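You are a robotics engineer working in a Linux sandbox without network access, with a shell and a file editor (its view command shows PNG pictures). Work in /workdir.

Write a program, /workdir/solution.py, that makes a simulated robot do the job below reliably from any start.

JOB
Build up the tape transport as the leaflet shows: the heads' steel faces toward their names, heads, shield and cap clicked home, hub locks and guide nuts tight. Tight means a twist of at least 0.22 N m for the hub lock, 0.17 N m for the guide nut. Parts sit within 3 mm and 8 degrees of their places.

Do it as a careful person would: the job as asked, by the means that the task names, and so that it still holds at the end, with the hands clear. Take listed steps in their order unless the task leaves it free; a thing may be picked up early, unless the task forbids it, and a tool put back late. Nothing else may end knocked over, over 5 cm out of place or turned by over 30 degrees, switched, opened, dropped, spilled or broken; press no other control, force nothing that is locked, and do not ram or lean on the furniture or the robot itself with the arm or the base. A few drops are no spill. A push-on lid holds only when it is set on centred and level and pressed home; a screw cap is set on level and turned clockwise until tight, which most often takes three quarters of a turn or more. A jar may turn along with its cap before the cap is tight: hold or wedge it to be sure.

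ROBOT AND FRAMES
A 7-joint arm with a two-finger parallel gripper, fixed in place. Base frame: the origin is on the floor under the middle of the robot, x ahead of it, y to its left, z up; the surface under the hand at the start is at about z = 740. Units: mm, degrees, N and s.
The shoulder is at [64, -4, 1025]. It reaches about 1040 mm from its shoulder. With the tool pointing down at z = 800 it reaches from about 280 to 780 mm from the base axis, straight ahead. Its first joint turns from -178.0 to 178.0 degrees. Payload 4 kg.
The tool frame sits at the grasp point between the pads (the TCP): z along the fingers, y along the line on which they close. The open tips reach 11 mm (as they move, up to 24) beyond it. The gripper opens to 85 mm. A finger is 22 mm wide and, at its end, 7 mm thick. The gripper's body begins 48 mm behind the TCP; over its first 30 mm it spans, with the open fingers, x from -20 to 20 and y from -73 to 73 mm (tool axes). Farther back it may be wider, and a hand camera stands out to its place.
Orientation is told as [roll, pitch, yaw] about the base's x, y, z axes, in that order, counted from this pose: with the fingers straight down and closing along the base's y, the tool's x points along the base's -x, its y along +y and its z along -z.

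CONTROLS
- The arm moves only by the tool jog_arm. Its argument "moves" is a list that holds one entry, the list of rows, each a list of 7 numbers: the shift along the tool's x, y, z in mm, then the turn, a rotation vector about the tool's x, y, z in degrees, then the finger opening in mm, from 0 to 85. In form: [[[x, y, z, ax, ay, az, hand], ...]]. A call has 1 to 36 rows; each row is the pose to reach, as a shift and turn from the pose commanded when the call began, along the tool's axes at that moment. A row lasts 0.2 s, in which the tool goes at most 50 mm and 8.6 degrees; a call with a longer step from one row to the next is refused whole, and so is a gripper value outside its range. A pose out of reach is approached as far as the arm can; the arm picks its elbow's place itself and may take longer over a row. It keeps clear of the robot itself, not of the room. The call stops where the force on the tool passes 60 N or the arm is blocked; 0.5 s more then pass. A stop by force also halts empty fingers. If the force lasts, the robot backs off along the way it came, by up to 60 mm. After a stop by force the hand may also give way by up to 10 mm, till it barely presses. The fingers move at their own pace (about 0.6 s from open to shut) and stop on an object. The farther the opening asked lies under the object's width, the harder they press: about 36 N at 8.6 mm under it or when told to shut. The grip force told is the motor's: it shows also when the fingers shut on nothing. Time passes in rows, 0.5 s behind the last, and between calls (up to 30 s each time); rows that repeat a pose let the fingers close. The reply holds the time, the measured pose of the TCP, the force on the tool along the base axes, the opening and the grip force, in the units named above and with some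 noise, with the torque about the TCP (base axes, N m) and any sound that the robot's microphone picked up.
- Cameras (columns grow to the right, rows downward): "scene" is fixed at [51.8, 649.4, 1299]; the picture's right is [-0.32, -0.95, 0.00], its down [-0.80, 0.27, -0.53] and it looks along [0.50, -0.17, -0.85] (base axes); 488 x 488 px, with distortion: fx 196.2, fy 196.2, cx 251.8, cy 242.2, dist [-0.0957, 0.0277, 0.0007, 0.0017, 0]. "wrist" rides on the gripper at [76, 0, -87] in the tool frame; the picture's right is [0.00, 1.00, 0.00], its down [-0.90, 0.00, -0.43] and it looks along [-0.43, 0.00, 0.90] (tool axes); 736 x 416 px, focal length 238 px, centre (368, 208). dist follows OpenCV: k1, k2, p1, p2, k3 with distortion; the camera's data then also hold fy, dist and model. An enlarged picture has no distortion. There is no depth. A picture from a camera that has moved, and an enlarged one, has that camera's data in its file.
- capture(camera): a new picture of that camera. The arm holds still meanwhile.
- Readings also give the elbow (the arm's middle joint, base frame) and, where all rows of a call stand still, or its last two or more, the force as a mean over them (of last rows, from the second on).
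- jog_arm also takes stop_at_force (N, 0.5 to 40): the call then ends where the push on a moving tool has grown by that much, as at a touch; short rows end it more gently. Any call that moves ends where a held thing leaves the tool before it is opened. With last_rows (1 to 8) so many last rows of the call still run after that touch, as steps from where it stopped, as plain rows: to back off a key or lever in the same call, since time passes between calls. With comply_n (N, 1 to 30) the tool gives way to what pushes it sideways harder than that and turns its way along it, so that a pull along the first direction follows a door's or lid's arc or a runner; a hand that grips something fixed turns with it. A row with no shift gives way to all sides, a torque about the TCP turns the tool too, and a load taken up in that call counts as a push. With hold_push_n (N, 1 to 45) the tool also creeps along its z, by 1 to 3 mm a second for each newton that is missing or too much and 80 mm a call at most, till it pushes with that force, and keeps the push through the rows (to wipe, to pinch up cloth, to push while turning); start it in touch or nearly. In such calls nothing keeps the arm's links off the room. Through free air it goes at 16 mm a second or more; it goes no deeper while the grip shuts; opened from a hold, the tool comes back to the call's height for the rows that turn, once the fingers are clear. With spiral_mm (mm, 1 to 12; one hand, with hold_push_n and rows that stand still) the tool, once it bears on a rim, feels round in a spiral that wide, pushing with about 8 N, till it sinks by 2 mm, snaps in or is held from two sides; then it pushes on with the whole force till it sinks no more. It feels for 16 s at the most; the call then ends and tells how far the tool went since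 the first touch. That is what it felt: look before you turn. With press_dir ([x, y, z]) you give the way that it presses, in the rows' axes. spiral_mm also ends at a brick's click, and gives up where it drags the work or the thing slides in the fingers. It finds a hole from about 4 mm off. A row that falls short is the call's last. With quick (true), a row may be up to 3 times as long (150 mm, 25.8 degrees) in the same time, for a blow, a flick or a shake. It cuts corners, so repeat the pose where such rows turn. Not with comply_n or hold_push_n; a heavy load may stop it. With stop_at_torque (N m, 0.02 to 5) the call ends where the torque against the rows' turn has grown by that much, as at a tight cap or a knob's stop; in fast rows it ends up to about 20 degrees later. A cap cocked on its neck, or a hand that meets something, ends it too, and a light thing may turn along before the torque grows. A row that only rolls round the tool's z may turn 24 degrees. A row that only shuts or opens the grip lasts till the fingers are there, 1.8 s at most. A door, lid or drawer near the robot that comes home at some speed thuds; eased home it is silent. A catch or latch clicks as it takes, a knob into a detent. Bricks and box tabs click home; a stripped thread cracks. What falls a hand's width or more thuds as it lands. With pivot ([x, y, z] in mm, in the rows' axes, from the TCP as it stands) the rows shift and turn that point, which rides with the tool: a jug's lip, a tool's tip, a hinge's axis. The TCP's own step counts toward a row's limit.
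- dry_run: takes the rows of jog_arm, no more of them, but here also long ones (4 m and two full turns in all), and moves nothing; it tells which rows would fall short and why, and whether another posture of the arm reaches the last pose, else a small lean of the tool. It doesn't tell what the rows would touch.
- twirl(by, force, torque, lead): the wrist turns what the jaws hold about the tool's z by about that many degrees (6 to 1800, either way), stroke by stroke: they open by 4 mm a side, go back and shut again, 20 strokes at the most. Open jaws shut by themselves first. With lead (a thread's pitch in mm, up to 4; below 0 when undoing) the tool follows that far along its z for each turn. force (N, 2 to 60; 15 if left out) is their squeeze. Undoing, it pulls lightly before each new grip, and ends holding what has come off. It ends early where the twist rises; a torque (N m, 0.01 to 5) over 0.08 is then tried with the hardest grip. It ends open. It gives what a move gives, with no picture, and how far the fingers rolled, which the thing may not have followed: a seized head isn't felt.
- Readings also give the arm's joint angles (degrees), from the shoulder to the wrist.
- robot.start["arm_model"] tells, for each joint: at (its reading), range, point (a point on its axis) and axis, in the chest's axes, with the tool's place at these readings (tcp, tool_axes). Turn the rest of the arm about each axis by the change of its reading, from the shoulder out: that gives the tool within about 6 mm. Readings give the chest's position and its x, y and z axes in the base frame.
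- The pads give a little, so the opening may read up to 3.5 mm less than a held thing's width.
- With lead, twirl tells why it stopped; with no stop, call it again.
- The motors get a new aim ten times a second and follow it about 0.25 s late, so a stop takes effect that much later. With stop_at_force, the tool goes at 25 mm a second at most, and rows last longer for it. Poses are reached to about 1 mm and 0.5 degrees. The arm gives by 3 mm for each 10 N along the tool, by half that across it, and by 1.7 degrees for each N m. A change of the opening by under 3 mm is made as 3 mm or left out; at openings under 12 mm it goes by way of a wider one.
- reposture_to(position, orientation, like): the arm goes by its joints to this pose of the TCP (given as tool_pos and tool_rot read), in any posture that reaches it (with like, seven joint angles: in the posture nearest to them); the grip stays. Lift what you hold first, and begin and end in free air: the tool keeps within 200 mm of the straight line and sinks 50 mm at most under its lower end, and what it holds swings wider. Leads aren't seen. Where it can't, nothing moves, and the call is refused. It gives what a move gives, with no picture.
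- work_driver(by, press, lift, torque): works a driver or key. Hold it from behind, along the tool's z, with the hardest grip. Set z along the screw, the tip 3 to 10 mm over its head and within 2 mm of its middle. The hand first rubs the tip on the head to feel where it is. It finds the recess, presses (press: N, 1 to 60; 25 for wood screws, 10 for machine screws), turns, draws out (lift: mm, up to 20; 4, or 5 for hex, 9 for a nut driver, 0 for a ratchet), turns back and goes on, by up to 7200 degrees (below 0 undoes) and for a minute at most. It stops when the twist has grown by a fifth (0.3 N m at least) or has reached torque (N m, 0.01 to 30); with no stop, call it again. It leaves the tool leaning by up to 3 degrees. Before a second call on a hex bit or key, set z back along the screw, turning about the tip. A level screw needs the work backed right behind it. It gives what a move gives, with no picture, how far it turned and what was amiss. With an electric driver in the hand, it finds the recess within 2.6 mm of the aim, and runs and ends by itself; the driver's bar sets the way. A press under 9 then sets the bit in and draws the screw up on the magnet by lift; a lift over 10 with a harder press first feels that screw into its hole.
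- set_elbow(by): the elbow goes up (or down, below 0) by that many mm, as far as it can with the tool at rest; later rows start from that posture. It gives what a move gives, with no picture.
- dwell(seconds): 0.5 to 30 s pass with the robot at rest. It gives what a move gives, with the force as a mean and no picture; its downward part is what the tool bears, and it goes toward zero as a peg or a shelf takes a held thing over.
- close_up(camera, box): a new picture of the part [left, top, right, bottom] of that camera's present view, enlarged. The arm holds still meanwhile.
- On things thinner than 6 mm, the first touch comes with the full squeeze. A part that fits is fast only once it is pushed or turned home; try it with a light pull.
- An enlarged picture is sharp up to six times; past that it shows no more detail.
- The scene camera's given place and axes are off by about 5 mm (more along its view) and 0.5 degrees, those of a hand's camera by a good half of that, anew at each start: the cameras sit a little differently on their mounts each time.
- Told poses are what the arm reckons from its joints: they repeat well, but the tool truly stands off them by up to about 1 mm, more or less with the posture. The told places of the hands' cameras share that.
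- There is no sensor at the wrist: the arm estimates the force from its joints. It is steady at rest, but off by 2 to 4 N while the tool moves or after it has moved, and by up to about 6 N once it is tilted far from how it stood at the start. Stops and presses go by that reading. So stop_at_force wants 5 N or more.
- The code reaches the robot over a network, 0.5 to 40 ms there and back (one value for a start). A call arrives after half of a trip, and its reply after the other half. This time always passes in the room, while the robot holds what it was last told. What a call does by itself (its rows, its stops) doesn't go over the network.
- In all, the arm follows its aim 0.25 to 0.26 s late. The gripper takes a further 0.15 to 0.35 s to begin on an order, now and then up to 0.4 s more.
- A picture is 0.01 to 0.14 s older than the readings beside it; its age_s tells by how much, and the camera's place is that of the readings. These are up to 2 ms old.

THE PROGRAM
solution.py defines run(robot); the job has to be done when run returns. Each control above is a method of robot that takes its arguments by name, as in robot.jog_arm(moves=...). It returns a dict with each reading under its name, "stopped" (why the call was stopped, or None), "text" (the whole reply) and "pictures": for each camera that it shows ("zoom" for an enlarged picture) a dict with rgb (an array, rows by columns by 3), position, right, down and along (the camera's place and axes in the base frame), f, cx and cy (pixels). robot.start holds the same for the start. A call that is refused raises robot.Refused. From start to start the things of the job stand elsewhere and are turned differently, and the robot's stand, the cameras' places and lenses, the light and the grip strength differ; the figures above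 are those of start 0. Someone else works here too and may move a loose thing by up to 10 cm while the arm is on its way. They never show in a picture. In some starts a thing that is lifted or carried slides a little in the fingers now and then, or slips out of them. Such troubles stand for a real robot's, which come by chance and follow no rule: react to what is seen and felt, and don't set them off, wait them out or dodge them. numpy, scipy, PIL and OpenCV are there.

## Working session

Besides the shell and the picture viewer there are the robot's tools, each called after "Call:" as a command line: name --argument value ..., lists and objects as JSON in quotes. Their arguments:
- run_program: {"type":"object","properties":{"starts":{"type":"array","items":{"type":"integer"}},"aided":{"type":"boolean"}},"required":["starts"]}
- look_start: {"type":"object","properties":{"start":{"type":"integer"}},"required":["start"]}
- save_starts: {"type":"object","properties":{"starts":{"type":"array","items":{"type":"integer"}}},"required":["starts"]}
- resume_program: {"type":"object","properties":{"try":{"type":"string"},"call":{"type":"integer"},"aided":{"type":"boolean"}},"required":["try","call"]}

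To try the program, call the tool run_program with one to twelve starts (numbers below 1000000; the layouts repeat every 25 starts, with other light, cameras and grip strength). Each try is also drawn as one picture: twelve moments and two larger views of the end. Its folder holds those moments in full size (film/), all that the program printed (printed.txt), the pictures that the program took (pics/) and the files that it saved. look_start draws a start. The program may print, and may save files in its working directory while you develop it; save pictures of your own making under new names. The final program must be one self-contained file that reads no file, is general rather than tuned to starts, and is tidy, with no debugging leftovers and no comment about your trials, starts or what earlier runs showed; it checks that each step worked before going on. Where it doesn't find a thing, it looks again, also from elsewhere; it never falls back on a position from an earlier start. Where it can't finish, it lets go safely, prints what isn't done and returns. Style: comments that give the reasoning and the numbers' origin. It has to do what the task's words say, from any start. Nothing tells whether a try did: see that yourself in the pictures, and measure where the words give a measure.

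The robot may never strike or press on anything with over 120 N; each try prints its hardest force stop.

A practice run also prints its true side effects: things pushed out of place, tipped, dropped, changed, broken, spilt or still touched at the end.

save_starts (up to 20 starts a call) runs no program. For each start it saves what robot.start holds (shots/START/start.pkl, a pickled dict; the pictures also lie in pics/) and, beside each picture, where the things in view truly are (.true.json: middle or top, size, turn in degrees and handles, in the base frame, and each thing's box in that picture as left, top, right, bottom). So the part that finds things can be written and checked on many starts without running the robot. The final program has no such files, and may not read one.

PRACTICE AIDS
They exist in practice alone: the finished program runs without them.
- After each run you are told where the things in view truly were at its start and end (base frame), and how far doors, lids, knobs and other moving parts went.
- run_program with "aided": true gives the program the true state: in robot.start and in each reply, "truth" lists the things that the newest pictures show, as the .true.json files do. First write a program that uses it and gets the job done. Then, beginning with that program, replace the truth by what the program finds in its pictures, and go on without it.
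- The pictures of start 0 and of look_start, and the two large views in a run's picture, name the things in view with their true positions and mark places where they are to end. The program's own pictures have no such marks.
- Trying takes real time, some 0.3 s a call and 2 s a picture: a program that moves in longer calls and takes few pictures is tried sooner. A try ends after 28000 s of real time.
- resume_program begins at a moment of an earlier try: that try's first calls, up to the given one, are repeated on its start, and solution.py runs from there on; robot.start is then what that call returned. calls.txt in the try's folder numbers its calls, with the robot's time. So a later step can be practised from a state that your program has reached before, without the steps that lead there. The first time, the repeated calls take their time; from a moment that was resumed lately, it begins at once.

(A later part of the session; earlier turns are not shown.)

Call:
run_program --starts '[4]'

```text
start 4: the program ran to its end; ended at 1705 s after 771 calls; force stops 0; side effects: none; picture: runs/040_start4/film.png
truly, at the start (base frame, mm): transport deck middle [495.0, 340.0, 794.0], turned -45.0 degrees; reel table middle [382.0, 587.0, 758.0], turned -45.0 degrees; hub adaptor middle [274.0, 687.0, 763.0], turned 154.0 degrees; guide flange middle [318.0, 491.0, 752.0], turned 140.0 degrees; guide flange middle [252.0, 472.0, 752.0], turned -161.0 degrees; guide sleeve middle [184.0, 576.0, 756.0], turned 21.0 degrees; reel table middle [742.0, 226.0, 758.0], turned -45.0 degrees; hub adaptor middle [922.0, 160.0, 760.0], turned -9.0 degrees; guide flange middle [596.0, -8.0, 749.0], turned -128.0 degrees; guide flange middle [819.0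, -14.0, 744.0], turned 146.0 degrees; guide sleeve middle [728.0, -2.0, 756.0], turned -30.0 degrees; pinch roller middle [817.0, 104.0, 756.0], turned -118.0 degrees; hub lock middle [157.0, 631.0, 755.0], turned 20.0 degrees; guide nut middle [284.0, 566.0, 754.0], turned -63.0 degrees; hub lock middle [673.0, 113.0, 756.0], turned 8.0 degrees; guide nut middle [768.0, 81.0, 754.0], turned -125.0 degrees
truly, at the end (base frame, mm): transport deck middle [495.0, 340.0, 794.0], turned -45.0 degrees; reel table middle [471.0, 457.0, 801.0], turned -60.0 degrees; hub adaptor middle [471.0, 457.0, 812.0], turned 123.0 degrees; guide flange middle [318.0, 491.0, 752.0], turned 140.0 degrees; guide flange middle [252.0, 472.0, 752.0], turned -161.0 degrees; guide sleeve middle [184.0, 576.0, 756.0], turned 21.0 degrees; reel table middle [612.0, 316.0, 801.0], turned -30.0 degrees; hub adaptor middle [612.0, 316.0, 812.0], turned 56.0 degrees; guide flange middle [596.0, -8.0, 749.0], turned -127.0 degrees; guide flange middle [819.0, -14.0, 744.0], turned 146.0 degrees; guide sleeve middle [728.0, -2.0, 756.0], turned -30.0 degrees; pinch roller middle [817.0, 104.0, 756.0], turned -118.0 degrees; hub lock middle [471.0, 457.0, 839.0], turned -73.0 degrees; guide nut middle [284.0, 566.0, 754.0], turned -63.0 degrees; hub lock middle [612.0, 316.0, 839.0], turned 25.0 degrees; guide nut middle [768.0, 81.0, 754.0], turned -125.0 degrees
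Setback: no record head was found
Setback: no record head was found
Setback: no record head was found
Setback: no record head was found
Setback: no record head was found
Setback: no record head was found
Setback: no record head was found
Setback: no record head was found
Setback: no record head was found
Setback: no record head was found
Not fitted: record head, play head, shield, guide flange, guide flange, guide sleeve, guide sleeve, guide flange, guide flange, guide nut, guide nut, pinch roller, cap
```

```bash
cd /workdir; python3 dev/s.py 2 | cut -c1-200; for d in $(ls -d runs/* | tail -2); do grep DONE $d/log.txt | sed -n '1p;$p'; done
```

```text
/039_start3 grip 36.2 ['t=1121'] ['09:36:45']
deck [424.64, 410.32, 788.28, 0.01, -0.1, -44.98] mount [-2.8, -0.56, -3.19, 0.28, -0.18, 0.15] 0.64 ok
002 reetab i0.74 L7/8 h.73 p0.2 v.74 ok
007 reetab i0.67 h.67 p-0.3 v.74 ok
012 hubada i0.52 L22/22 h.78 p-0.1 v.68 ok
017 hubada i0.56 L8/8 l.42/.50 h.75 p0.3 v.74 ok
022 hubloc i0.70 L15/15 h.65 p3.9 p3.9 v.72(-0.2,-0.2,3.2) ok
027 hubloc i0.68 L7/8 h.67 loc0.49(0.2,0.0) p3.3 p3.3 v.74(-0.2,-0.5,2.8) ok
032 erahea i0.57/0.43 up-0.00 >mat h.62(-0.0,2.0) p0.8
035 erahea i0.55/0.51 up0.00
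036 erahea i0.55/0.36 up0.00 L45/45 l.30/.63 h.68 loc0.58(0.9,-0.0) p5.3 p3.8* p0.0 v.51(0.0,0.4,1.6) ok
041 rechea i0.63/0.48 up0.32 L19/52 h.70(-0.5,-1.9) p5.0 p2.6* p-1.1 v.71 ok
046 plahea i0.52/0.41 MV6 up0.00 L8/8 >mat h.63 p0.6
049 plahea i0.50/0.35 up0.00 L67/22 h.64 p5.3 p3.8* p-0.1 v.66 ok
054 shi i0.59 h.63 p0.4.* p-0.7 v.79 ok
059 guifla i0.73 h.75 p0.3 v.78 ok
064 guifla i0.69 h.72 p0.1 v.75 ok
069 guisle i0.79 h.62(-0.2,1.9) p34.0 p0.2 v.67 ok
074 guisle i0.74 h.57(-0.2,1.5) p34.5 p34.5 h.56 p-0.1 v.68 ok
081 guifla i0.62/0.34 h.78 loc0.49(1.0,-0.0) p0.3 v.81 ok
086 guifla i0.68 MV5 L22/22 h.77 p-0.7 v.79 ok
091 guinut i0.62 L5/0 l.56/.53 h.76(0.3,3.9) p7.5 p7.1 v.76(0.3,0.2,6.7) ok
096 guinut i0.52 L15/15 h.67 p5.9 p5.9 v.74(-0.4,-0.7,5.9) ok
101 pinrol i0.66 MV8 h.57(0.1,1.9) p0.2 v.75 ok
106 cap i0.58/0.40 h.62 p6.9 p0.8* p0.0 v.72(-0.5,0.1,1.5) ok
/040_start4 grip 34.3 ['t=438'] ['09:42:22']
deck [494.41, 338.65, 788.26, -0.09, 0.03, -45.02] mount [-0.65, -2.44, -5.63, -0.33, 0.1, -0.05] 0.64 ok
002 reetab i0.74 h.67 p0.0 v.78 ok
007 reetab i0.74 L7/7 h.70 p0.2 v.72 ok
012 hubada i0.62 L8/7 l.49/.54 h.76 p0.2 v.79 ok
017 hubada i0.57 MV7 L31/37 l.50/.68 h.78 loc0.75(1.2,0.1) p-0.8 v.73 ok
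022 hubloc i0.70 up0.88 L13/15 h.65 loc0.44(1.3,-0.1) p4.0 p4.0 v.77(0.0,-0.6,3.6) ok
027 hubloc i0.75 h.66 p3.8 p3.7 v.77(-0.3,-0.6,2.9) ok
032 erahea i0.62/0.51 MV9 up0.00
033 erahea i0.57/0.36 MV9 up-0.00 L30/60 h.75 p5.3 p3.5* p0.1 v.64(0.1,0.3,1.1) ok
    search; lacking {'record head': 1} d038_search
    search; lacking {'record head': 1} d039_search
    search; lacking {'record head': 1} d040_search
    search; lacking {'record head': 1} d041_search
    search; lacking {'record head': 1} d042_search
    search; lacking {'record head': 1} d043_search
    search; lacking {'record head': 1} d044_search
   gone(guifla)
    search; lacking {'record head': 1} d045_search
    search; lacking {'record head': 1} d046_search
    search; lacking {'record head': 1} d047_search
    search; lacking {'record head': 1} d048_search
   SETBACK no record head was found t=563 call=268 F=[-0.3 -0.5 -1.8] w=85.1 [855.3 5. 917.5]
    search; lacking {'record head': 1} d049_search
    search; lacking {'record head': 1} d050_search
    search; lacking {'record head': 1} d051_search
    search; lacking {'record head': 1} d052_search
    search; lacking {'record head': 1} d053_search
    search; lacking {'record head': 1} d054_search
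    search; lacking {'record head': 1} d055_search
    search; lacking {'record head': 1} d056_search
    search; lacking {'record head': 1} d057_search
    search; lacking {'record head': 1} d058_search
    search; lacking {'record head': 1} d059_search
   SETBACK no record head was found t=689 call=322 F=[-1. -0.2 -1.7] w=85.1 [855. 5.1 918. ]
    search; lacking {'record head': 1} d060_search
    search; lacking {'record head': 1} d061_search
    search; lacking {'record head': 1} d062_search
    search; lacking {'record head': 1} d063_search
    search; lacking {'record head': 1} d064_search
    search; lacking {'record head': 1} d065_search
    search; lacking {'record head': 1} d066_search
    search; lacking {'record head': 1} d067_search
    search; lacking {'record head': 1} d068_search
    search; lacking {'record head': 1} d069_search
    search; lacking {'record head': 1} d070_search
   SETBACK no record head was found t=815 call=378 F=[-0.7 0.5 -1.2] w=85.1 [854.2 6.6 916.9]
    search; lacking {'record head': 1} d071_search
    search; lacking {'record head': 1} d072_search
    search; lacking {'record head': 1} d073_search
    search; lacking {'record head': 1} d074_search
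    search; lacking {'record head': 1} d075_search
    search; lacking {'record head': 1} d076_search
    search; lacking {'record head': 1} d077_search
    search; lacking {'record head': 1} d078_search
    search; lacking {'record head': 1} d079_search
    search; lacking {'record head': 1} d080_search
    search; lacking {'record head': 1} d081_search
   SETBACK no record head was found t=944 call=436 F=[-2. 1.8 -3. ] w=85.1 [854.3 6.2 917.3]
   gone(plahea)
    search; lacking {'record head': 1} d082_search
    search; lacking {'record head': 1} d083_search
    search; lacking {'record head': 1} d084_search
    search; lacking {'record head': 1} d085_search
    search; lacking {'record head': 1} d086_search
    search; lacking {'record head': 1} d087_search
    search; lacking {'record head': 1} d088_search
    search; lacking {'record head': 1} d089_search
    search; lacking {'record head': 1} d090_search
    search; lacking {'record head': 1} d091_search
    search; lacking {'record head': 1} d092_search
   SETBACK no record head was found t=1069 call=490 F=[-0.7 1.5 -1.2] w=85.1 [854.5 5.9 917.6]
    search; lacking {'record head': 1} d093_search
    search; lacking {'record head': 1} d094_search
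    search; lacking {'record head': 1} d095_search
    search; lacking {'record head': 1} d096_search
    search; lacking {'record head': 1} d097_search
    search; lacking {'record head': 1} d098_search
    search; lacking {'record head': 1} d099_search
    search; lacking {'record head': 1} d100_search
    search; lacking {'record head': 1} d101_search
    search; lacking {'record head': 1} d102_search
    search; lacking {'record head': 1} d103_search
   SETBACK no record head was found t=1195 call=546 F=[-0.7 0.2 -0.5] w=85.1 [854.7 6.2 918. ]
    search; lacking {'record head': 1} d104_search
    search; lacking {'record head': 1} d105_search
    search; lacking {'record head': 1} d106_search
    search; lacking {'record head': 1} d107_search
    search; lacking {'record head': 1} d108_search
    search; lacking {'record head': 1} d109_search
    search; lacking {'record head': 1} d110_search
    search; lacking {'record head': 1} d111_search
    search; lacking {'record head': 1} d112_search
    search; lacking {'record head': 1} d113_search
    search; lacking {'record head': 1} d114_search
   SETBACK no record head was found t=1319 call=600 F=[-1.5 1.6 -0.4] w=85.1 [854.5 6. 918.3]
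    search; lacking {'record head': 1} d115_search
    search; lacking {'record head': 1} d116_search
    search; lacking {'record head': 1} d117_search
    search; lacking {'record head': 1} d118_search
    search; lacking {'record head': 1} d119_search
    search; lacking {'record head': 1} d120_search
    search; lacking {'record head': 1} d121_search
    search; lacking {'record head': 1} d122_search
    search; lacking {'record head': 1} d123_search
    search; lacking {'record head': 1} d124_search
    search; lacking {'record head': 1} d125_search
   SETBACK no record head was found t=1446 call=656 F=[-0.8 1.9 -0.7] w=85.1 [855.1 4.7 917.7]
    search; lacking {'record head': 1} d126_search
    search; lacking {'record head': 1} d127_search
    search; lacking {'record head': 1} d128_search
    search; lacking {'record head': 1} d129_search
    search; lacking {'record head': 1} d130_search
    search; lacking {'record head': 1} d131_search
    search; lacking {'record head': 1} d132_search
    search; lacking {'record head': 1} d133_search
    search; lacking {'record head': 1} d134_search
    search; lacking {'record head': 1} d135_search
    search; lacking {'record head': 1} d136_search
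   SETBACK no record head was found t=1574 call=714 F=[-1.1 0.6 0.2] w=85.1 [855.3 5.3 917.1]
    search; lacking {'record head': 1} d137_search
    search; lacking {'record head': 1} d138_search
    search; lacking {'record head': 1} d139_search
    search; lacking {'record head': 1} d140_search
    search; lacking {'record head': 1} d141_search
    search; lacking {'record head': 1} d142_search
    search; lacking {'record head': 1} d143_search
    search; lacking {'record head': 1} d144_search
    search; lacking {'record head': 1} d145_search
    search; lacking {'record head': 1} d146_search
    search; lacking {'record head': 1} d147_search
   SETBACK no record head was found t=1704 call=770 F=[-0.6 0.8 -0.5] w=85.1 [856.5 8.3 920.9]
  DONE t=53 call=28 F=[1.4 1.5 0.7] w=85.2  0.1 09:24:33 {}
  DONE t=1121 call=566 F=[ 2.5  2.2 -0.8] w=85.2  0.1 09:36:45 {}
  DONE t=55 call=30 F=[-1.2 -0.9 -1.3] w=85.1  0.0 09:38:22 {'guide flange': 1, 'record head': 1}
  DONE t=438 call=213 F=[ 0.3  0.9 -0.8] w=85.1  0.1 09:42:22 {'guide flange': 1, 'record head': 1}
```

```bash
cd /workdir; ls; ls dev; wc -l dev/p*.py; ls runs | tail -20; ls runs/040_start4 | head -80
```

```text
__pycache__
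dev
dev_ctx4
dev_old
pics
runs
shots
solution.py
start0
view
base.py
bundle.py
dbg.py
deck0.py
deckfit.pkl
decks.pkl
draw.py
e1.py
e10.py
e11.py
e2.py
e3.py
e4.py
e5.py
e6.py
e7.py
e8.py
e9.py
ed.py
k.py
l.sh
last_solution.py
lib0.py
m.py
mat0.py
mats.pkl
mk.sh
mont.py
mount3.pkl
p0_head.py
p1_arm.py
p2_cam.py
p3_shape.py
p4_parts.py
p5_find.py
p6_world.py
p7_look.py
p8_plan.py
p9_work.py
rect.py
resume.txt
s.py
t.py
t2.py
thead.py
things0.pkl
things12.pkl
things13.pkl
things16.pkl
things19.pkl
things2.pkl
things5.pkl
things7.pkl
things9.pkl
tr.py
tstock.py
util.py
x.py
   74 dev/p0_head.py
  163 dev/p1_arm.py
   95 dev/p2_cam.py
  259 dev/p3_shape.py
  192 dev/p4_parts.py
  204 dev/p5_find.py
   50 dev/p6_world.py
  186 dev/p7_look.py
  148 dev/p8_plan.py
  390 dev/p9_work.py
 1761 total
022_start13
023_start13
024_start13
025_start13
026_start13
027_start13
028_start13
029_start13
030_start13
031_start13
032_start0
033_start0
034_start1
034_start2
035_start0
036_start1
037_start1
038_start1
039_start3
040_start4
calls.txt
d001_survey.jpg
d001_survey.pkl
d002_inspect.jpg
d002_inspect.pkl
d003_last.jpg
d003_last.pkl
d004_hold.jpg
d004_hold.pkl
d005_locate.jpg
d005_locate.pkl
d006_verify.jpg
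d006_verify.pkl
d007_inspect.jpg
d007_inspect.pkl
d008_last.jpg
d008_last.pkl
d009_hold.jpg
d009_hold.pkl
d010_locate.jpg
d010_locate.pkl
d011_verify.jpg
d011_verify.pkl
d012_inspect.jpg
d012_inspect.pkl
d013_last.jpg
d013_last.pkl
d014_hold.jpg
d014_hold.pkl
d015_locate.jpg
d015_locate.pkl
d016_verify.jpg
d016_verify.pkl
d017_inspect.jpg
d017_inspect.pkl
d018_last.jpg
d018_last.pkl
d019_hold.jpg
d019_hold.pkl
d020_locate.jpg
d020_locate.pkl
d021_verify.jpg
d021_verify.pkl
d022_inspect.jpg
d022_inspect.pkl
d023_last.jpg
d023_last.pkl
d024_hold.jpg
d024_hold.pkl
d025_locate.jpg
d025_locate.pkl
d026_verify.jpg
d026_verify.pkl
d027_inspect.jpg
d027_inspect.pkl
d028_last.jpg
d028_last.pkl
d029_hold.jpg
d029_hold.pkl
d030_locate.jpg
d030_locate.pkl
d031_verify.jpg
d031_verify.pkl
d032_inspect.jpg
d032_inspect.pkl
d033_inspect.jpg
d033_inspect.pkl
d034_last.jpg
d034_last.pkl
d035_hold.jpg
d035_hold.pkl
d036_locate.jpg
d036_locate.pkl
d037_verify.jpg
d037_verify.pkl
d038_search.jpg
d038_search.pkl
d039_search.jpg
d039_search.pkl
d040_search.jpg
```

```bash
cd /workdir; cat dev/p4_parts.py dev/p5_find.py
```

```text
# All sizes were measured with the wrist camera. Outlines lie a little inside the chamfered edges.
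TABLE_TOP, MAT_TOP, DECK_TOP = 740.0, 748.0, 788.3
TABLE_FRONT = -200         # the table's near edge, from the middle of the mat

# The deck's frame lies on its top, x along the long side, the heads' names toward -y.
SPINDLES = [(-100, 66), (100, 66)]
GUIDES = [(-148, -50), (148, -50)]
SOCKETS = [(-52, -30), (-10, -30), (32, -30)]
SHIELD_POSTS = [(-80, -30), (60, -30)]
PIN = (82, -94)
SLOTS = [(-60, 0), (0, 0), (60, 0)]


class Kind:
    """A sort of thing: its shape and colour, the attitudes that the search tries, and how it is held.

    grips: (frame, half width, half height, thickness) of each pair of faces that the pads may
    close on, along the frame's y; on a round part the pads touch along a line, which has no width.
    alike: the turns that leave it looking the same.
    """

    def __init__(self, name, shape, attitudes=(), tint=None, grips=(), alike=(np.eye(4),)):
        self.name, self.shape, self.attitudes, self.tint = name, shape, np.array(attitudes), tint
        self.grips, self.alike = grips, np.array(alike)
        self.round = not len(shape.boxes)
        self.sure = 0.38 if shape.size > 35 else 0.58 if self.round else 0.48      # scores that look-alikes stay under


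def leanings(tilts):
    """Rotations that lean the upright by these angles, in directions about 14 degrees apart."""
    return [turn(heading(way), tilt) for tilt in tilts
            for way in np.linspace(0, 360, max(1, round(26 * math.sin(math.radians(tilt)))), endpoint=False)]


def spun(rests, step, around=360):
    return [turn(UP, yaw) @ rest for rest in rests for yaw in np.arange(0, around, step)]


def turned(name, tint, steps, tilts, band, thickness, bores, pitch=1.5, blind=None):
    """A round part from its steps (radius, top), starting at z = 0; the pads hold it on a band (from, to).

    A `blind` bore ends at that height, where a groove runs round the part.
    """
    feet = [0] + [top for _, top in steps]
    rings = [(0, 0, r, 0) for r in bores] + [(0, 0, steps[0][0], blind) if blind else (0, 0, r, feet[-1]) for r in bores]
    shape = Shape([(0, 0, r, foot, top) for (r, top), foot in zip(steps, feet)], tints=[tint] * len(steps),
                  rings=rings, pitch=pitch, least=12 if blind else 3)
    alike = frame(spins(UP, np.arange(0, 360, 15)))
    if len(steps) == 1 and not blind:
        alike = [*alike, *(frame(turn(X, 180), feet[-1] * UP) @ alike)]
    grips = [(shift(z=np.mean(band)), 0, np.ptp(band) / 2, thickness)]
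    if len(steps) == 1:
        grips.append((frame(turn(X, 90), (0, 0, feet[-1] / 2)), 6, 6, feet[-1]))
    return Kind(name, shape, leanings(tilts), tint, grips, alike)


def head(name, tint):
    """A head's frame lies under its body, in the middle of the peg; the steel face looks along -y.

    That face mirrors the mat and shows no clear edges, so it is mostly the peg that tells the attitude.
    """
    shape = Shape(boxes=[(-9.7, 9.7, -6.9, 10.7, 0.3, 21.6), (-5.6, 5.6, -3.15, 3.15, -6.8, 0.3)],
                  curves=[[heading(a) * (9.8, -5.8, 0) + (0, -7, z) for a in range(12, 180, 12)] for z in (0.3, 21.6)],
                  plain=[(-8.4, 8.4, -10.2, -6.9, 0.5, 21.4), (-4.5, 4.5, -12.6, -10.2, 0.5, 21.4)],
                  tints=[tint, "brass"], pitch=1.8, least=10)
    rests = [turn(axis, 90) for axis in (X, -X, Y, -Y)] + [turn(X, 180), np.eye(3)]
    tipped = [turn(heading(way), tilt) @ rest for rest in rests for tilt, step in ((18, 90), (36, 90))
              for way in range(0, 360, step)] + [turn(heading(way), 26) @ rest for rest in rests for way in range(45, 360, 90)]
    grips = [(frame(turn(UP, yaw), (0, -1, 11)), 4, 11, 24) for yaw in (0, 180)]
    grips += [(frame(turn(UP, yaw), (0, 1, 11)), 8, 11, 20) for yaw in (90, 270)]
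    grips += [(frame(turn(X, roll), (0, 0, 7.4)), 6, 4, 29) for roll in (90, 270)]
    return Kind(name, shape, spun(rests, 10) + spun(tipped, 20), tint, grips)


DECK = Kind("deck", Shape(
    rounds=[(*p, *size) for p in SPINDLES for size in ((10.3, 0, 3), (3.9, 3, 51.2))]
    + [(*p, *size) for p in GUIDES for size in ((7.9, 0, 4), (2.9, 4, 47.3))]
    + [(*p, *size) for p in SHIELD_POSTS for size in ((5, 0, 35.4), (3, 35.4, 43.3))]
    + [(82, -68, 7.6, 0, 4), (82, -68, 3.9, 4, 27.5), (*PIN, 2.9, 5, 30.3)],
    boxes=[(-179.2, 179.2, -124.2, 124.2, -4, 0), (-68, 48, -44, -16, 0, 8), (29.7, 90.3, -101.3, -86.7, 0, 5)],
    plain=[(-179.2, 179.2, -124.2, 124.2, -40, -4)], rings=[(*p, 49.3, 0) for p in SPINDLES],
    panels=[(x - 6.55, x + 6.55, y - 4.15, y + 4.15, 8) for x, y in SOCKETS]
    + [(x - 19.15, x + 19.15, -68.4, -56.1, 0) for x, _ in SOCKETS],
    tints=[None] * 15 + ["bright", "black"], pitch=3), spun([np.eye(3)], 3), "bright")
RACK = Kind("rack", Shape(boxes=[(-85, 85, -18, 18, 0, 10)], tints=["wood"],
                          panels=[(x - 6.6, x + 6.6, -4.15, 4.15, 10) for x, _ in SLOTS]), spun([np.eye(3)], 3, 180), "wood")
MAT = Kind("mat", Shape(boxes=[(-439.5, 439.5, -159.5, 159.5, -8, 0)], pitch=8))
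LEAFLET = Kind("leaflet", Shape(boxes=[(-220, 220, -5, 300, -30, 7)], pitch=12))
LEAFLET_SLOPE = 62

ANY_TILT = (0, 13, 26, 39, 55, 72, 90)
REEL = turned("reel table", "steel", [(44.5, 6), (15.4, 20)], (0, 6, 12, 24), (6.5, 20), 32, [4.8], pitch=2)
ADAPTOR = turned("hub adaptor", "black", [(37.8, 8), (24.8, 30)], (0, 8, 16, 28, 40), (10, 30), 50, [4.7], pitch=2)
LOCK = turned("hub lock", "orange", [(16, 16)], ANY_TILT, (2, 16), 32, [4.4])
FLANGE = turned("guide flange", "steel", [(15.6, 8)], ANY_TILT, (0, 8), 32, [3.9])
SLEEVE = turned("guide sleeve", "pale", [(10.4, 15.6)], ANY_TILT, (0.5, 15.6), 21, [3.5])
NUT = turned("guide nut", "brass", [(12.1, 13)], ANY_TILT, (1.5, 13), 24.5, [3.8])
ROLLER = turned("pinch roller", "black", [(18, 15.4)], ANY_TILT, (1, 15.4), 36, [3.5, 7.6])
CAP = turned("cap", "red", [(10.8, 12.6)], ANY_TILT + (108, 125, 141, 160, 180), (0.5, 12.6), 22, [3.6], blind=10)
SHIELD = Kind("shield", Shape(boxes=[(-80, 80, -16.9, 16.9, 0.2, 11.8)], tints=["blue"],
                              rings=[(x, 0, 3.6, z) for x in (-70, 70) for z in (0.2, 11.8)]),
              spun([turn(X, roll) for roll in (0, -15, 15, -30, 30, 90)], 3, 180), "blue",
              [(shift(z=6), 9, 6, 34)], frame(spins(UP, [0, 180])))
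HEADS = ERASE, RECORD, PLAY = head("erase head", "black"), head("record head", "red"), head("play head", "green")
STOCK = {RACK: 1, SHIELD: 1, REEL: 2, ADAPTOR: 2, ROLLER: 1, LOCK: 2, NUT: 2, SLEEVE: 2, FLANGE: 4, CAP: 1, RECORD: 1,
         PLAY: 1, ERASE: 1}


def reach_of(width):
    """How far the fingertips stand beyond the TCP; they swing on links of 57 mm."""
    return 24 - 57.15 * (0.996 - math.sqrt(1 - ((width / 2 - 5.2) / 57.15) ** 2))


def hand_boxes(width):
    """The two fingers from tip to knuckle, then palm, body, camera, its housings and the wrist."""
    w, tip = width / 2, reach_of(width)
    finger = [(11, w, w + 7.5, tip - 14, tip), (11, w, w + 10, tip - 26, tip - 14), (11, w, w + 15, tip - 38, tip - 26),
              (19.5, min(w, 12), w + 32, -78, tip - 38)]
    return [(-x, x, *sorted((s * y0, s * y1)), z0, z1) for x, y0, y1, z0, z1 in finger for s in (-1, 1)] + [
        (-20, 20, -40, 40, -78, -54), (-40, 40, -43, 43, -142, -78), (40, 104, -22, 22, -125, -78),
        (-75, 90, -48, 48, -195, -140), (-48, 48, -48, 48, -355, -195)]


@functools.lru_cache(None)
def hand_shape(width):
    return Shape(boxes=hand_boxes(width)[:10], pitch=40)


@functools.lru_cache(None)
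def hand_points(width):
    """Points on the hand, tips first, close enough together that no post fits between them."""
    clouds = []
    for number, box in enumerate(hand_boxes(width)):
        step = 3.7 if number < 4 else 6.5 if number < 11 else 11
        axes = [np.linspace(low, high, math.ceil((high - low) / step) + 1) for low, high in np.reshape(box, (3, 2))]
        points = np.stack(np.meshgrid(*axes), -1).reshape(-1, 3)
        clouds.append(points[((points == box[0::2]) | (points == box[1::2])).any(1)])
    return np.vstack(clouds)


@functools.lru_cache(None)
def grasp_families(kind):
    """All ways to hold a part, as (thickness, tool poses in the part's frame, their costs), best first.

    Within a family the tool leans alike about the closing line, and differs in depth and side shift.
    The more of the held faces lies well within the pads, the lower the cost.
    """
    families = []
    for (faces, half_width, half_height, thickness), lean in itertools.product(kind.grips, np.arange(-180, 180, 7.5)):
        contact = apply(faces, [(x * half_width, 0, z * half_height) for x in (-1, 0, 1) for z in np.linspace(-0.95, 0.95, 20)])
        tip, fingers, found = reach_of(thickness), hand_points(round(thickness + 5))[:450], []
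        for side, depth in itertools.product((0, -3.5, 3.5, -7, 7), np.arange(half_height - 1.6, -5, -1.25)):
            grasp = faces @ frame(turn(Y, lean) @ FLIP) @ shift(x=side, z=depth - tip)
            x, _, z = apply(inv(grasp), contact).T
            share = np.mean(ramp(np.abs(x), 10.5, 8) * ramp(tip - z, 0, 2.5))
            if share > 0.28 and kind.shape.distance(apply(grasp, fingers)).min() > 1.2:
                found.append((-2 * math.log(share) + 0.04 * abs(side), grasp))
        if found:
            costs, grasps = zip(*sorted(found, key=lambda item: item[0]))
            families.append((thickness, np.array(grasps), costs))
    return families


class Seat:
    """Where a part goes on the deck or the rack, and how it is made fast there.

    z is the height of its underside when it is home, mouth that at which it first meets its post
    or socket. A screwed part has a torque to reach and a thread's pitch.
    """

    def __init__(self, kind, xy, z, mouth, click=False, torque=0.0, pitch=0.0, base=DECK, yaw=0):
        self.kind, self.pose, self.mouth, self.base = kind, frame(turn(UP, yaw), (*xy, z)), mouth, base
        self.depth = mouth - z
        self.click, self.torque, self.pitch = click, torque, pitch


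# The leaflet's steps in their order. The torques asked lie well over those needed (0.22 and 0.17 N m).
STEPS = [
    *(Seat(REEL, xy, 3, 52) for xy in SPINDLES),
    *(Seat(ADAPTOR, xy, 9, 52) for xy in SPINDLES),
    *(Seat(LOCK, xy, 39, 52, torque=0.34, pitch=1.25) for xy in SPINDLES),
    *(Seat(kind, xy, 8, 15, click=True) for kind, xy in zip(HEADS, SOCKETS)),
    Seat(SHIELD, np.mean(SHIELD_POSTS, 0), 35, 44, click=True),
    *(Seat(FLANGE, xy, 4, 48) for xy in GUIDES),
    *(Seat(SLEEVE, xy, 12, 48) for xy in GUIDES),
    *(Seat(FLANGE, xy, 28, 48) for xy in GUIDES),
    *(Seat(NUT, xy, 36, 48, torque=0.27, pitch=1.0) for xy in GUIDES),
    Seat(ROLLER, PIN, 5, 31),
    Seat(CAP, PIN, 21, 31, click=True),
]


def level_grid(centre, cell, nx, ny=None):
    x, y = np.meshgrid(np.arange(-nx, nx + 1), np.arange(-(ny or nx), (ny or nx) + 1))
    return np.dstack([x, y, 0 * x]) * cell + centre


def edge_field(image):
    """The edges of an image as cosine and sine of twice their direction; faint ones count less."""
    light = np.log(image.astype(np.float32) + 20)
    gx, gy = (cv2.Sobel(light, cv2.CV_32F, *d) / 8 for d in ((1, 0), (0, 1)))
    a, b = (gy * gy - gx * gx).sum(2), -2 * (gx * gy).sum(2)
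    return np.stack([a, b]) / (np.hypot(a, b) + 0.05 ** 2)


def tint_weights(shape, seen):
    """Shares of the skin's patches in the colour score: a small patch of its own colour counts much."""
    solids = shape.skin[:, 7].astype(int)
    weights = {}
    for name in set(shape.tints) - {None}:
        area = seen * np.isin(solids, [i for i, tint in enumerate(shape.tints) if tint == name])
        weights[name] = area / np.sqrt(area.sum(-1, keepdims=True) + 1e-6)
    total = sum(w.sum(-1, keepdims=True) for w in weights.values())
    return {name: w / (total + 1e-6) for name, w in weights.items()}


def guesses(kind, views, spot, span, covers=(), count=6):
    """The poses near a spot on the ground whose outline and colours match the pictures best.

    Each attitude of the model is laid over each picture at every shift; the pictures' scores
    are then added up for each place in space.
    """
    shape, R = kind.shape, kind.attitudes
    cell = max(shape.size / 28, 0.9)
    n, k = math.ceil(span / cell), math.ceil(1.5 * shape.size / cell)
    rise = -((shape.points - shape.middle) @ R[:, 2].T).min(0)
    middles = spot + rise[:, None] * UP
    centre = spot + rise.mean() * UP
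    places = np.array(list(itertools.product(range(-n, n + 1), range(-n, n + 1), np.array([-6, -3, 0, 3, 6]) / cell)))
    margin = n + math.ceil(8 / cell)
    grid = level_grid(centre, cell, k + margin)
    total = np.zeros((len(R), len(places)), np.float32)
    for view in views:
        eye = view.pose[:3, 3]
        seen = view.sees(grid, covers).astype(np.float32)
        if seen[k:-k, k:-k].mean() < 0.3:
            continue

        def flat(points):
            ray = np.einsum("nij,nkj->nki", R, points - shape.middle) + middles[:, None] - eye
            return (eye[:2] + ray[..., :2] * (centre[2] - eye[2]) / ray[..., 2:] - centre[:2]) / cell

        eyes = np.einsum("nij,ni->nj", R, eye - middles) + shape.middle
        points, directions, shown = shape.edges(eyes, every=2)
        at = flat(points)
        dx, dy = np.moveaxis(unit(flat(points + 0.1 * directions) - at), -1, 0)
        share = shown / (shown.sum(1, keepdims=True) + 1e-6)
        layers = [(cv2.GaussianBlur(field * seen, (0, 0), 0.7), at, share * weight) for field, weight in
                  zip(edge_field(view.plan(view.rgb, grid)), (dx * dx - dy * dy, 2 * dx * dy))]
        at = flat(np.broadcast_to(shape.skin[:, :3], (len(R), len(shape.skin), 3)))
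        layers += [(view.plan(view.tint(name), grid) * seen, at, 0.6 * weight)
                   for name, weight in tint_weights(shape, shape.faces(eyes)).items()]
        score = 0
        for image, at, weight in layers:
            rows, items = np.nonzero(weight)
            x, y = np.clip(np.rint(at[rows, items]).astype(int) + k, 0, 2 * k).T
            used, columns = np.unique(y * (2 * k + 1) + x, return_inverse=True)
            windows = np.lib.stride_tricks.sliding_window_view(image, (2 * margin + 1,) * 2)[divmod(used, 2 * k + 1)]
            model = sparse.csr_matrix((weight[rows, items].astype(np.float32), (rows, columns)), (len(R), len(used)))
            score = score + model @ windows.reshape(len(used), (2 * margin + 1) ** 2).astype(np.float32)
        slant = (centre - eye)[:2] / (eye[2] - centre[2])
        x, y = np.clip(np.rint(places[:, :2] + places[:, 2:] * slant).astype(int) + margin, 0, 2 * margin).T
        total += score[:, y * (2 * margin + 1) + x]
    total -= 0.003 * cell * np.abs(places[:, 2])
    best, poses = total.argmax(1), []
    for i in np.argsort(-total.max(1)):
        pose = frame(R[i], middles[i] + places[best[i]] * cell - R[i] @ shape.middle)
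        if all((angle(pose[:3, 2], other[:3, 2]) if kind.round else apart(pose, other)[1]) > 22 for other in poses):
            poses.append(pose)
            if len(poses) == count:
                break
    return poses


def spill(kind, pose, view):
    """How much of the thing's colour lies 4 mm outside its outline, where there should be none."""
    if kind.tint in ("steel", "pale", "green"):       # the table's and the mat's own colours
        return 0.0
    middle = apply(pose, kind.shape.middle)
    centre, ways = view.project(middle), np.array([heading(a)[:2] for a in range(0, 360, 15)])
    support = ((view.project(apply(pose, kind.shape.points)) - centre) @ ways.T).max(0)
    support += 4 * view.f / np.linalg.norm(middle - view.pose[:3, 3])
    radii = (support / np.maximum(ways @ ways.T, 1e-3)).min(1)
    return sample(view.tint(kind.tint), (centre + radii[:, None] * ways)[None]).mean()


def judge(kind, pose, views, covers=()):
    """How well the pictures bear out a pose, from 0 to 1: its edges, and less so its colours."""
    shape = kind.shape
    edges = edge_support(shape, pose, views, covers, slack=max(0.7, shape.size / 120))
    points, fits, areas = apply(pose, shape.skin[:, :3]), [], []
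    for view in views:
        seen = shape.faces(apply(inv(pose), view.pose[None, :3, 3]))[0] * view.sees(points, covers)
        pixels = view.project(points)[None]
        fit = sum(weight @ sample(view.tint(name), pixels)[0] for name, weight in tint_weights(shape, seen).items())
        fits.append(min(1.0, fit / 0.8) * ramp(spill(kind, pose, view), 0.8, 0.3))
        areas.append(seen.sum())
    return edges * (0.25 + 0.75 * np.average(fits, weights=areas)) if sum(areas) else 0.0


def settle(shape, pose, views, covers=(), reach=None):
    """Fits a guess. One picture alone hardly tells the height, which is then kept as it is."""
    reach = reach or max(2.0, shape.size / 22)
    middle = apply(pose, shape.middle)[None]
    spread = 2.0 if sum(view.sees(middle, covers)[0] for view in views) > 1 else 0.1
    return fit_pose(shape, pose, views, np.geomspace(reach, 0.7, 4), covers, (pose, np.eye(4), (9, 9, spread, 1, 1, 1)))


def identify(kind, views, spot, span=12, covers=(), count=6):
    """The best pose of a thing near a spot on the ground, as (score, pose)."""
    views = [view for view in views if view.sees(level_grid(spot, kind.shape.size / 2, 1), covers).any()]
    poses = [settle(kind.shape, pose, views, covers) for pose in guesses(kind, views, spot, span, covers, count)]
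    return max(((judge(kind, pose, views, covers), pose) for pose in poses), key=lambda found: found[0])


class Chart:
    """Pictures laid onto a level grid, to find the spots where a kind of thing may lie."""

    CELL = 2.0

    def __init__(self, views, grid, allowed):
        self.views, self.grid = views, grid
        self.fields = [edge_field(view.plan(view.rgb, grid)) for view in views]
        self.seen, self.known = [view.sees(grid) & allowed for view in views], 0

    def spots(self, kind, count, covers):
        """Blobs of the thing's colour and size, with circles of its radius or with edges of all directions."""
        for view, seen in zip(self.views, self.seen):
            seen[seen] = view.sees(self.grid[seen], covers[self.known:])
        self.known = len(covers)
        shape = kind.shape
        radius = (shape.rounds[0, 2] if kind.round else 0.5 * shape.size) / self.CELL
        x, y = np.meshgrid(*[np.arange(-math.ceil(radius) - 4, math.ceil(radius) + 5)] * 2)
        ring = np.exp(-((np.hypot(x, y) - radius) / 1.2) ** 2)
        ring = ring / ring.sum() * -np.exp(2j * np.arctan2(y, x))
        score = np.zeros(self.grid.shape[:2], np.float32)
        for view, seen, field in zip(self.views, self.seen, self.fields):
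            seen = cv2.erode(seen.astype(np.float32), np.ones((3, 3)))
            tint = view.plan(view.tint(kind.tint), self.grid) * seen
            inner = cv2.GaussianBlur(tint, (0, 0), 0.6 * radius)
            found = inner - cv2.GaussianBlur(tint, (0, 0), 1.5 * radius) / (cv2.GaussianBlur(seen, (0, 0), 1.5 * radius) + 0.01)
            if kind.round:
                circle = cv2.filter2D(field[0] * seen, -1, ring.real) + cv2.filter2D(field[1] * seen, -1, ring.imag)
                found = 0.5 * found + circle * ramp(inner, 0, 0.5)
            elif shape.size < 30:
                a, b, busy = (cv2.GaussianBlur(layer * seen, (0, 0), radius) for layer in (*field, np.hypot(*field)))
                found = 0.5 * np.maximum(found, 0) + 2 * (busy - np.hypot(a, b)) * ramp(inner, 0, 0.4)
            score += cv2.GaussianBlur(cv2.dilate(np.maximum(found * seen, 0) ** 2, np.ones((5, 5))), (0, 0), 2)
        score /= np.maximum(cv2.GaussianBlur(np.sum(self.seen, 0, np.float32), (0, 0), 3), 1)
        spots = []
        while len(spots) < count and score.max() > 0.06 ** 2:
            row, column = np.unravel_index(score.argmax(), score.shape)
            spots.append(self.grid[row, column])
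            cv2.circle(score, (int(column), int(row)), int(1.3 * radius) + 5, 0, -1)
        return spots


def find_mat(view):
    """The mat's pose from the scene picture: a green oblong with no green around its two ends."""
    cell = 8.0
    x, y, _ = np.abs(np.moveaxis(level_grid(0, cell, 61, 26), -1, 0))
    inner = (x < MAT.shape.boxes[0, 1]) & (y < MAT.shape.boxes[0, 3])
    wings, border = inner & (x > 190), ~inner & (x > 190)        # the deck hides the middle
    kernel = (wings / wings.sum() - border / border.sum()).astype(np.float32)
    found = []
    for yaw in np.arange(-180, 0, 1.5):
        plane = frame(turn(UP, yaw), (0, 0, MAT_TOP))
        grid = apply(plane, level_grid(550 * Y, cell, 112, 68))
        image, seen = view.plan(view.rgb, grid), view.sees(grid)
        if seen.any():
            light = np.log(image.astype(np.float32) + 20)
            green = np.minimum(light[..., 1] - light[..., 0], light[..., 1] - light[..., 2])
            green = ramp(green - np.median(green[seen & (image.max(2) > 60)]), 0, 0.15) * seen
            score = cv2.filter2D(green, -1, kernel, borderType=cv2.BORDER_CONSTANT)
            found.append((score.max(), frame(plane[:3, :3], grid.reshape(-1, 3)[score.argmax()])))
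    return max(found, key=lambda item: item[0])[1]


def find_leaflet(views, mat, covers):
    """The leaflet stands behind the mat; its foot is a bright edge as long as the sheet is wide."""
    cell, found = 2.0, []
    for yaw in np.arange(-30, 30.5, 1.0):
        plane = mat @ frame(turn(UP, yaw), (0, 280, TABLE_TOP - MAT_TOP))
        grid = apply(plane, level_grid(0, cell, 200, 65))
        behind = apply(inv(mat), grid)[..., 1] > MAT.shape.boxes[0, 3] + 10
        total = weight = 0
        for view in views:
            light = np.log(view.plan(view.rgb, grid).mean(2) + 20)
            seen = view.sees(grid, covers) & behind
            total += np.clip(np.roll(light, -2, 0) - np.roll(light, 2, 0), 0, 0.12) * seen
            weight += seen
        score = cv2.blur(total / np.maximum(weight, 1), (round(420 / cell), 1))[2:-2]
        found.append((score.max(), frame(plane[:3, :3], grid[2:-2].reshape(-1, 3)[score.argmax()])))
    return max(found, key=lambda item: item[0])[1] @ frame(turn(X, LEAFLET_SLOPE))
```

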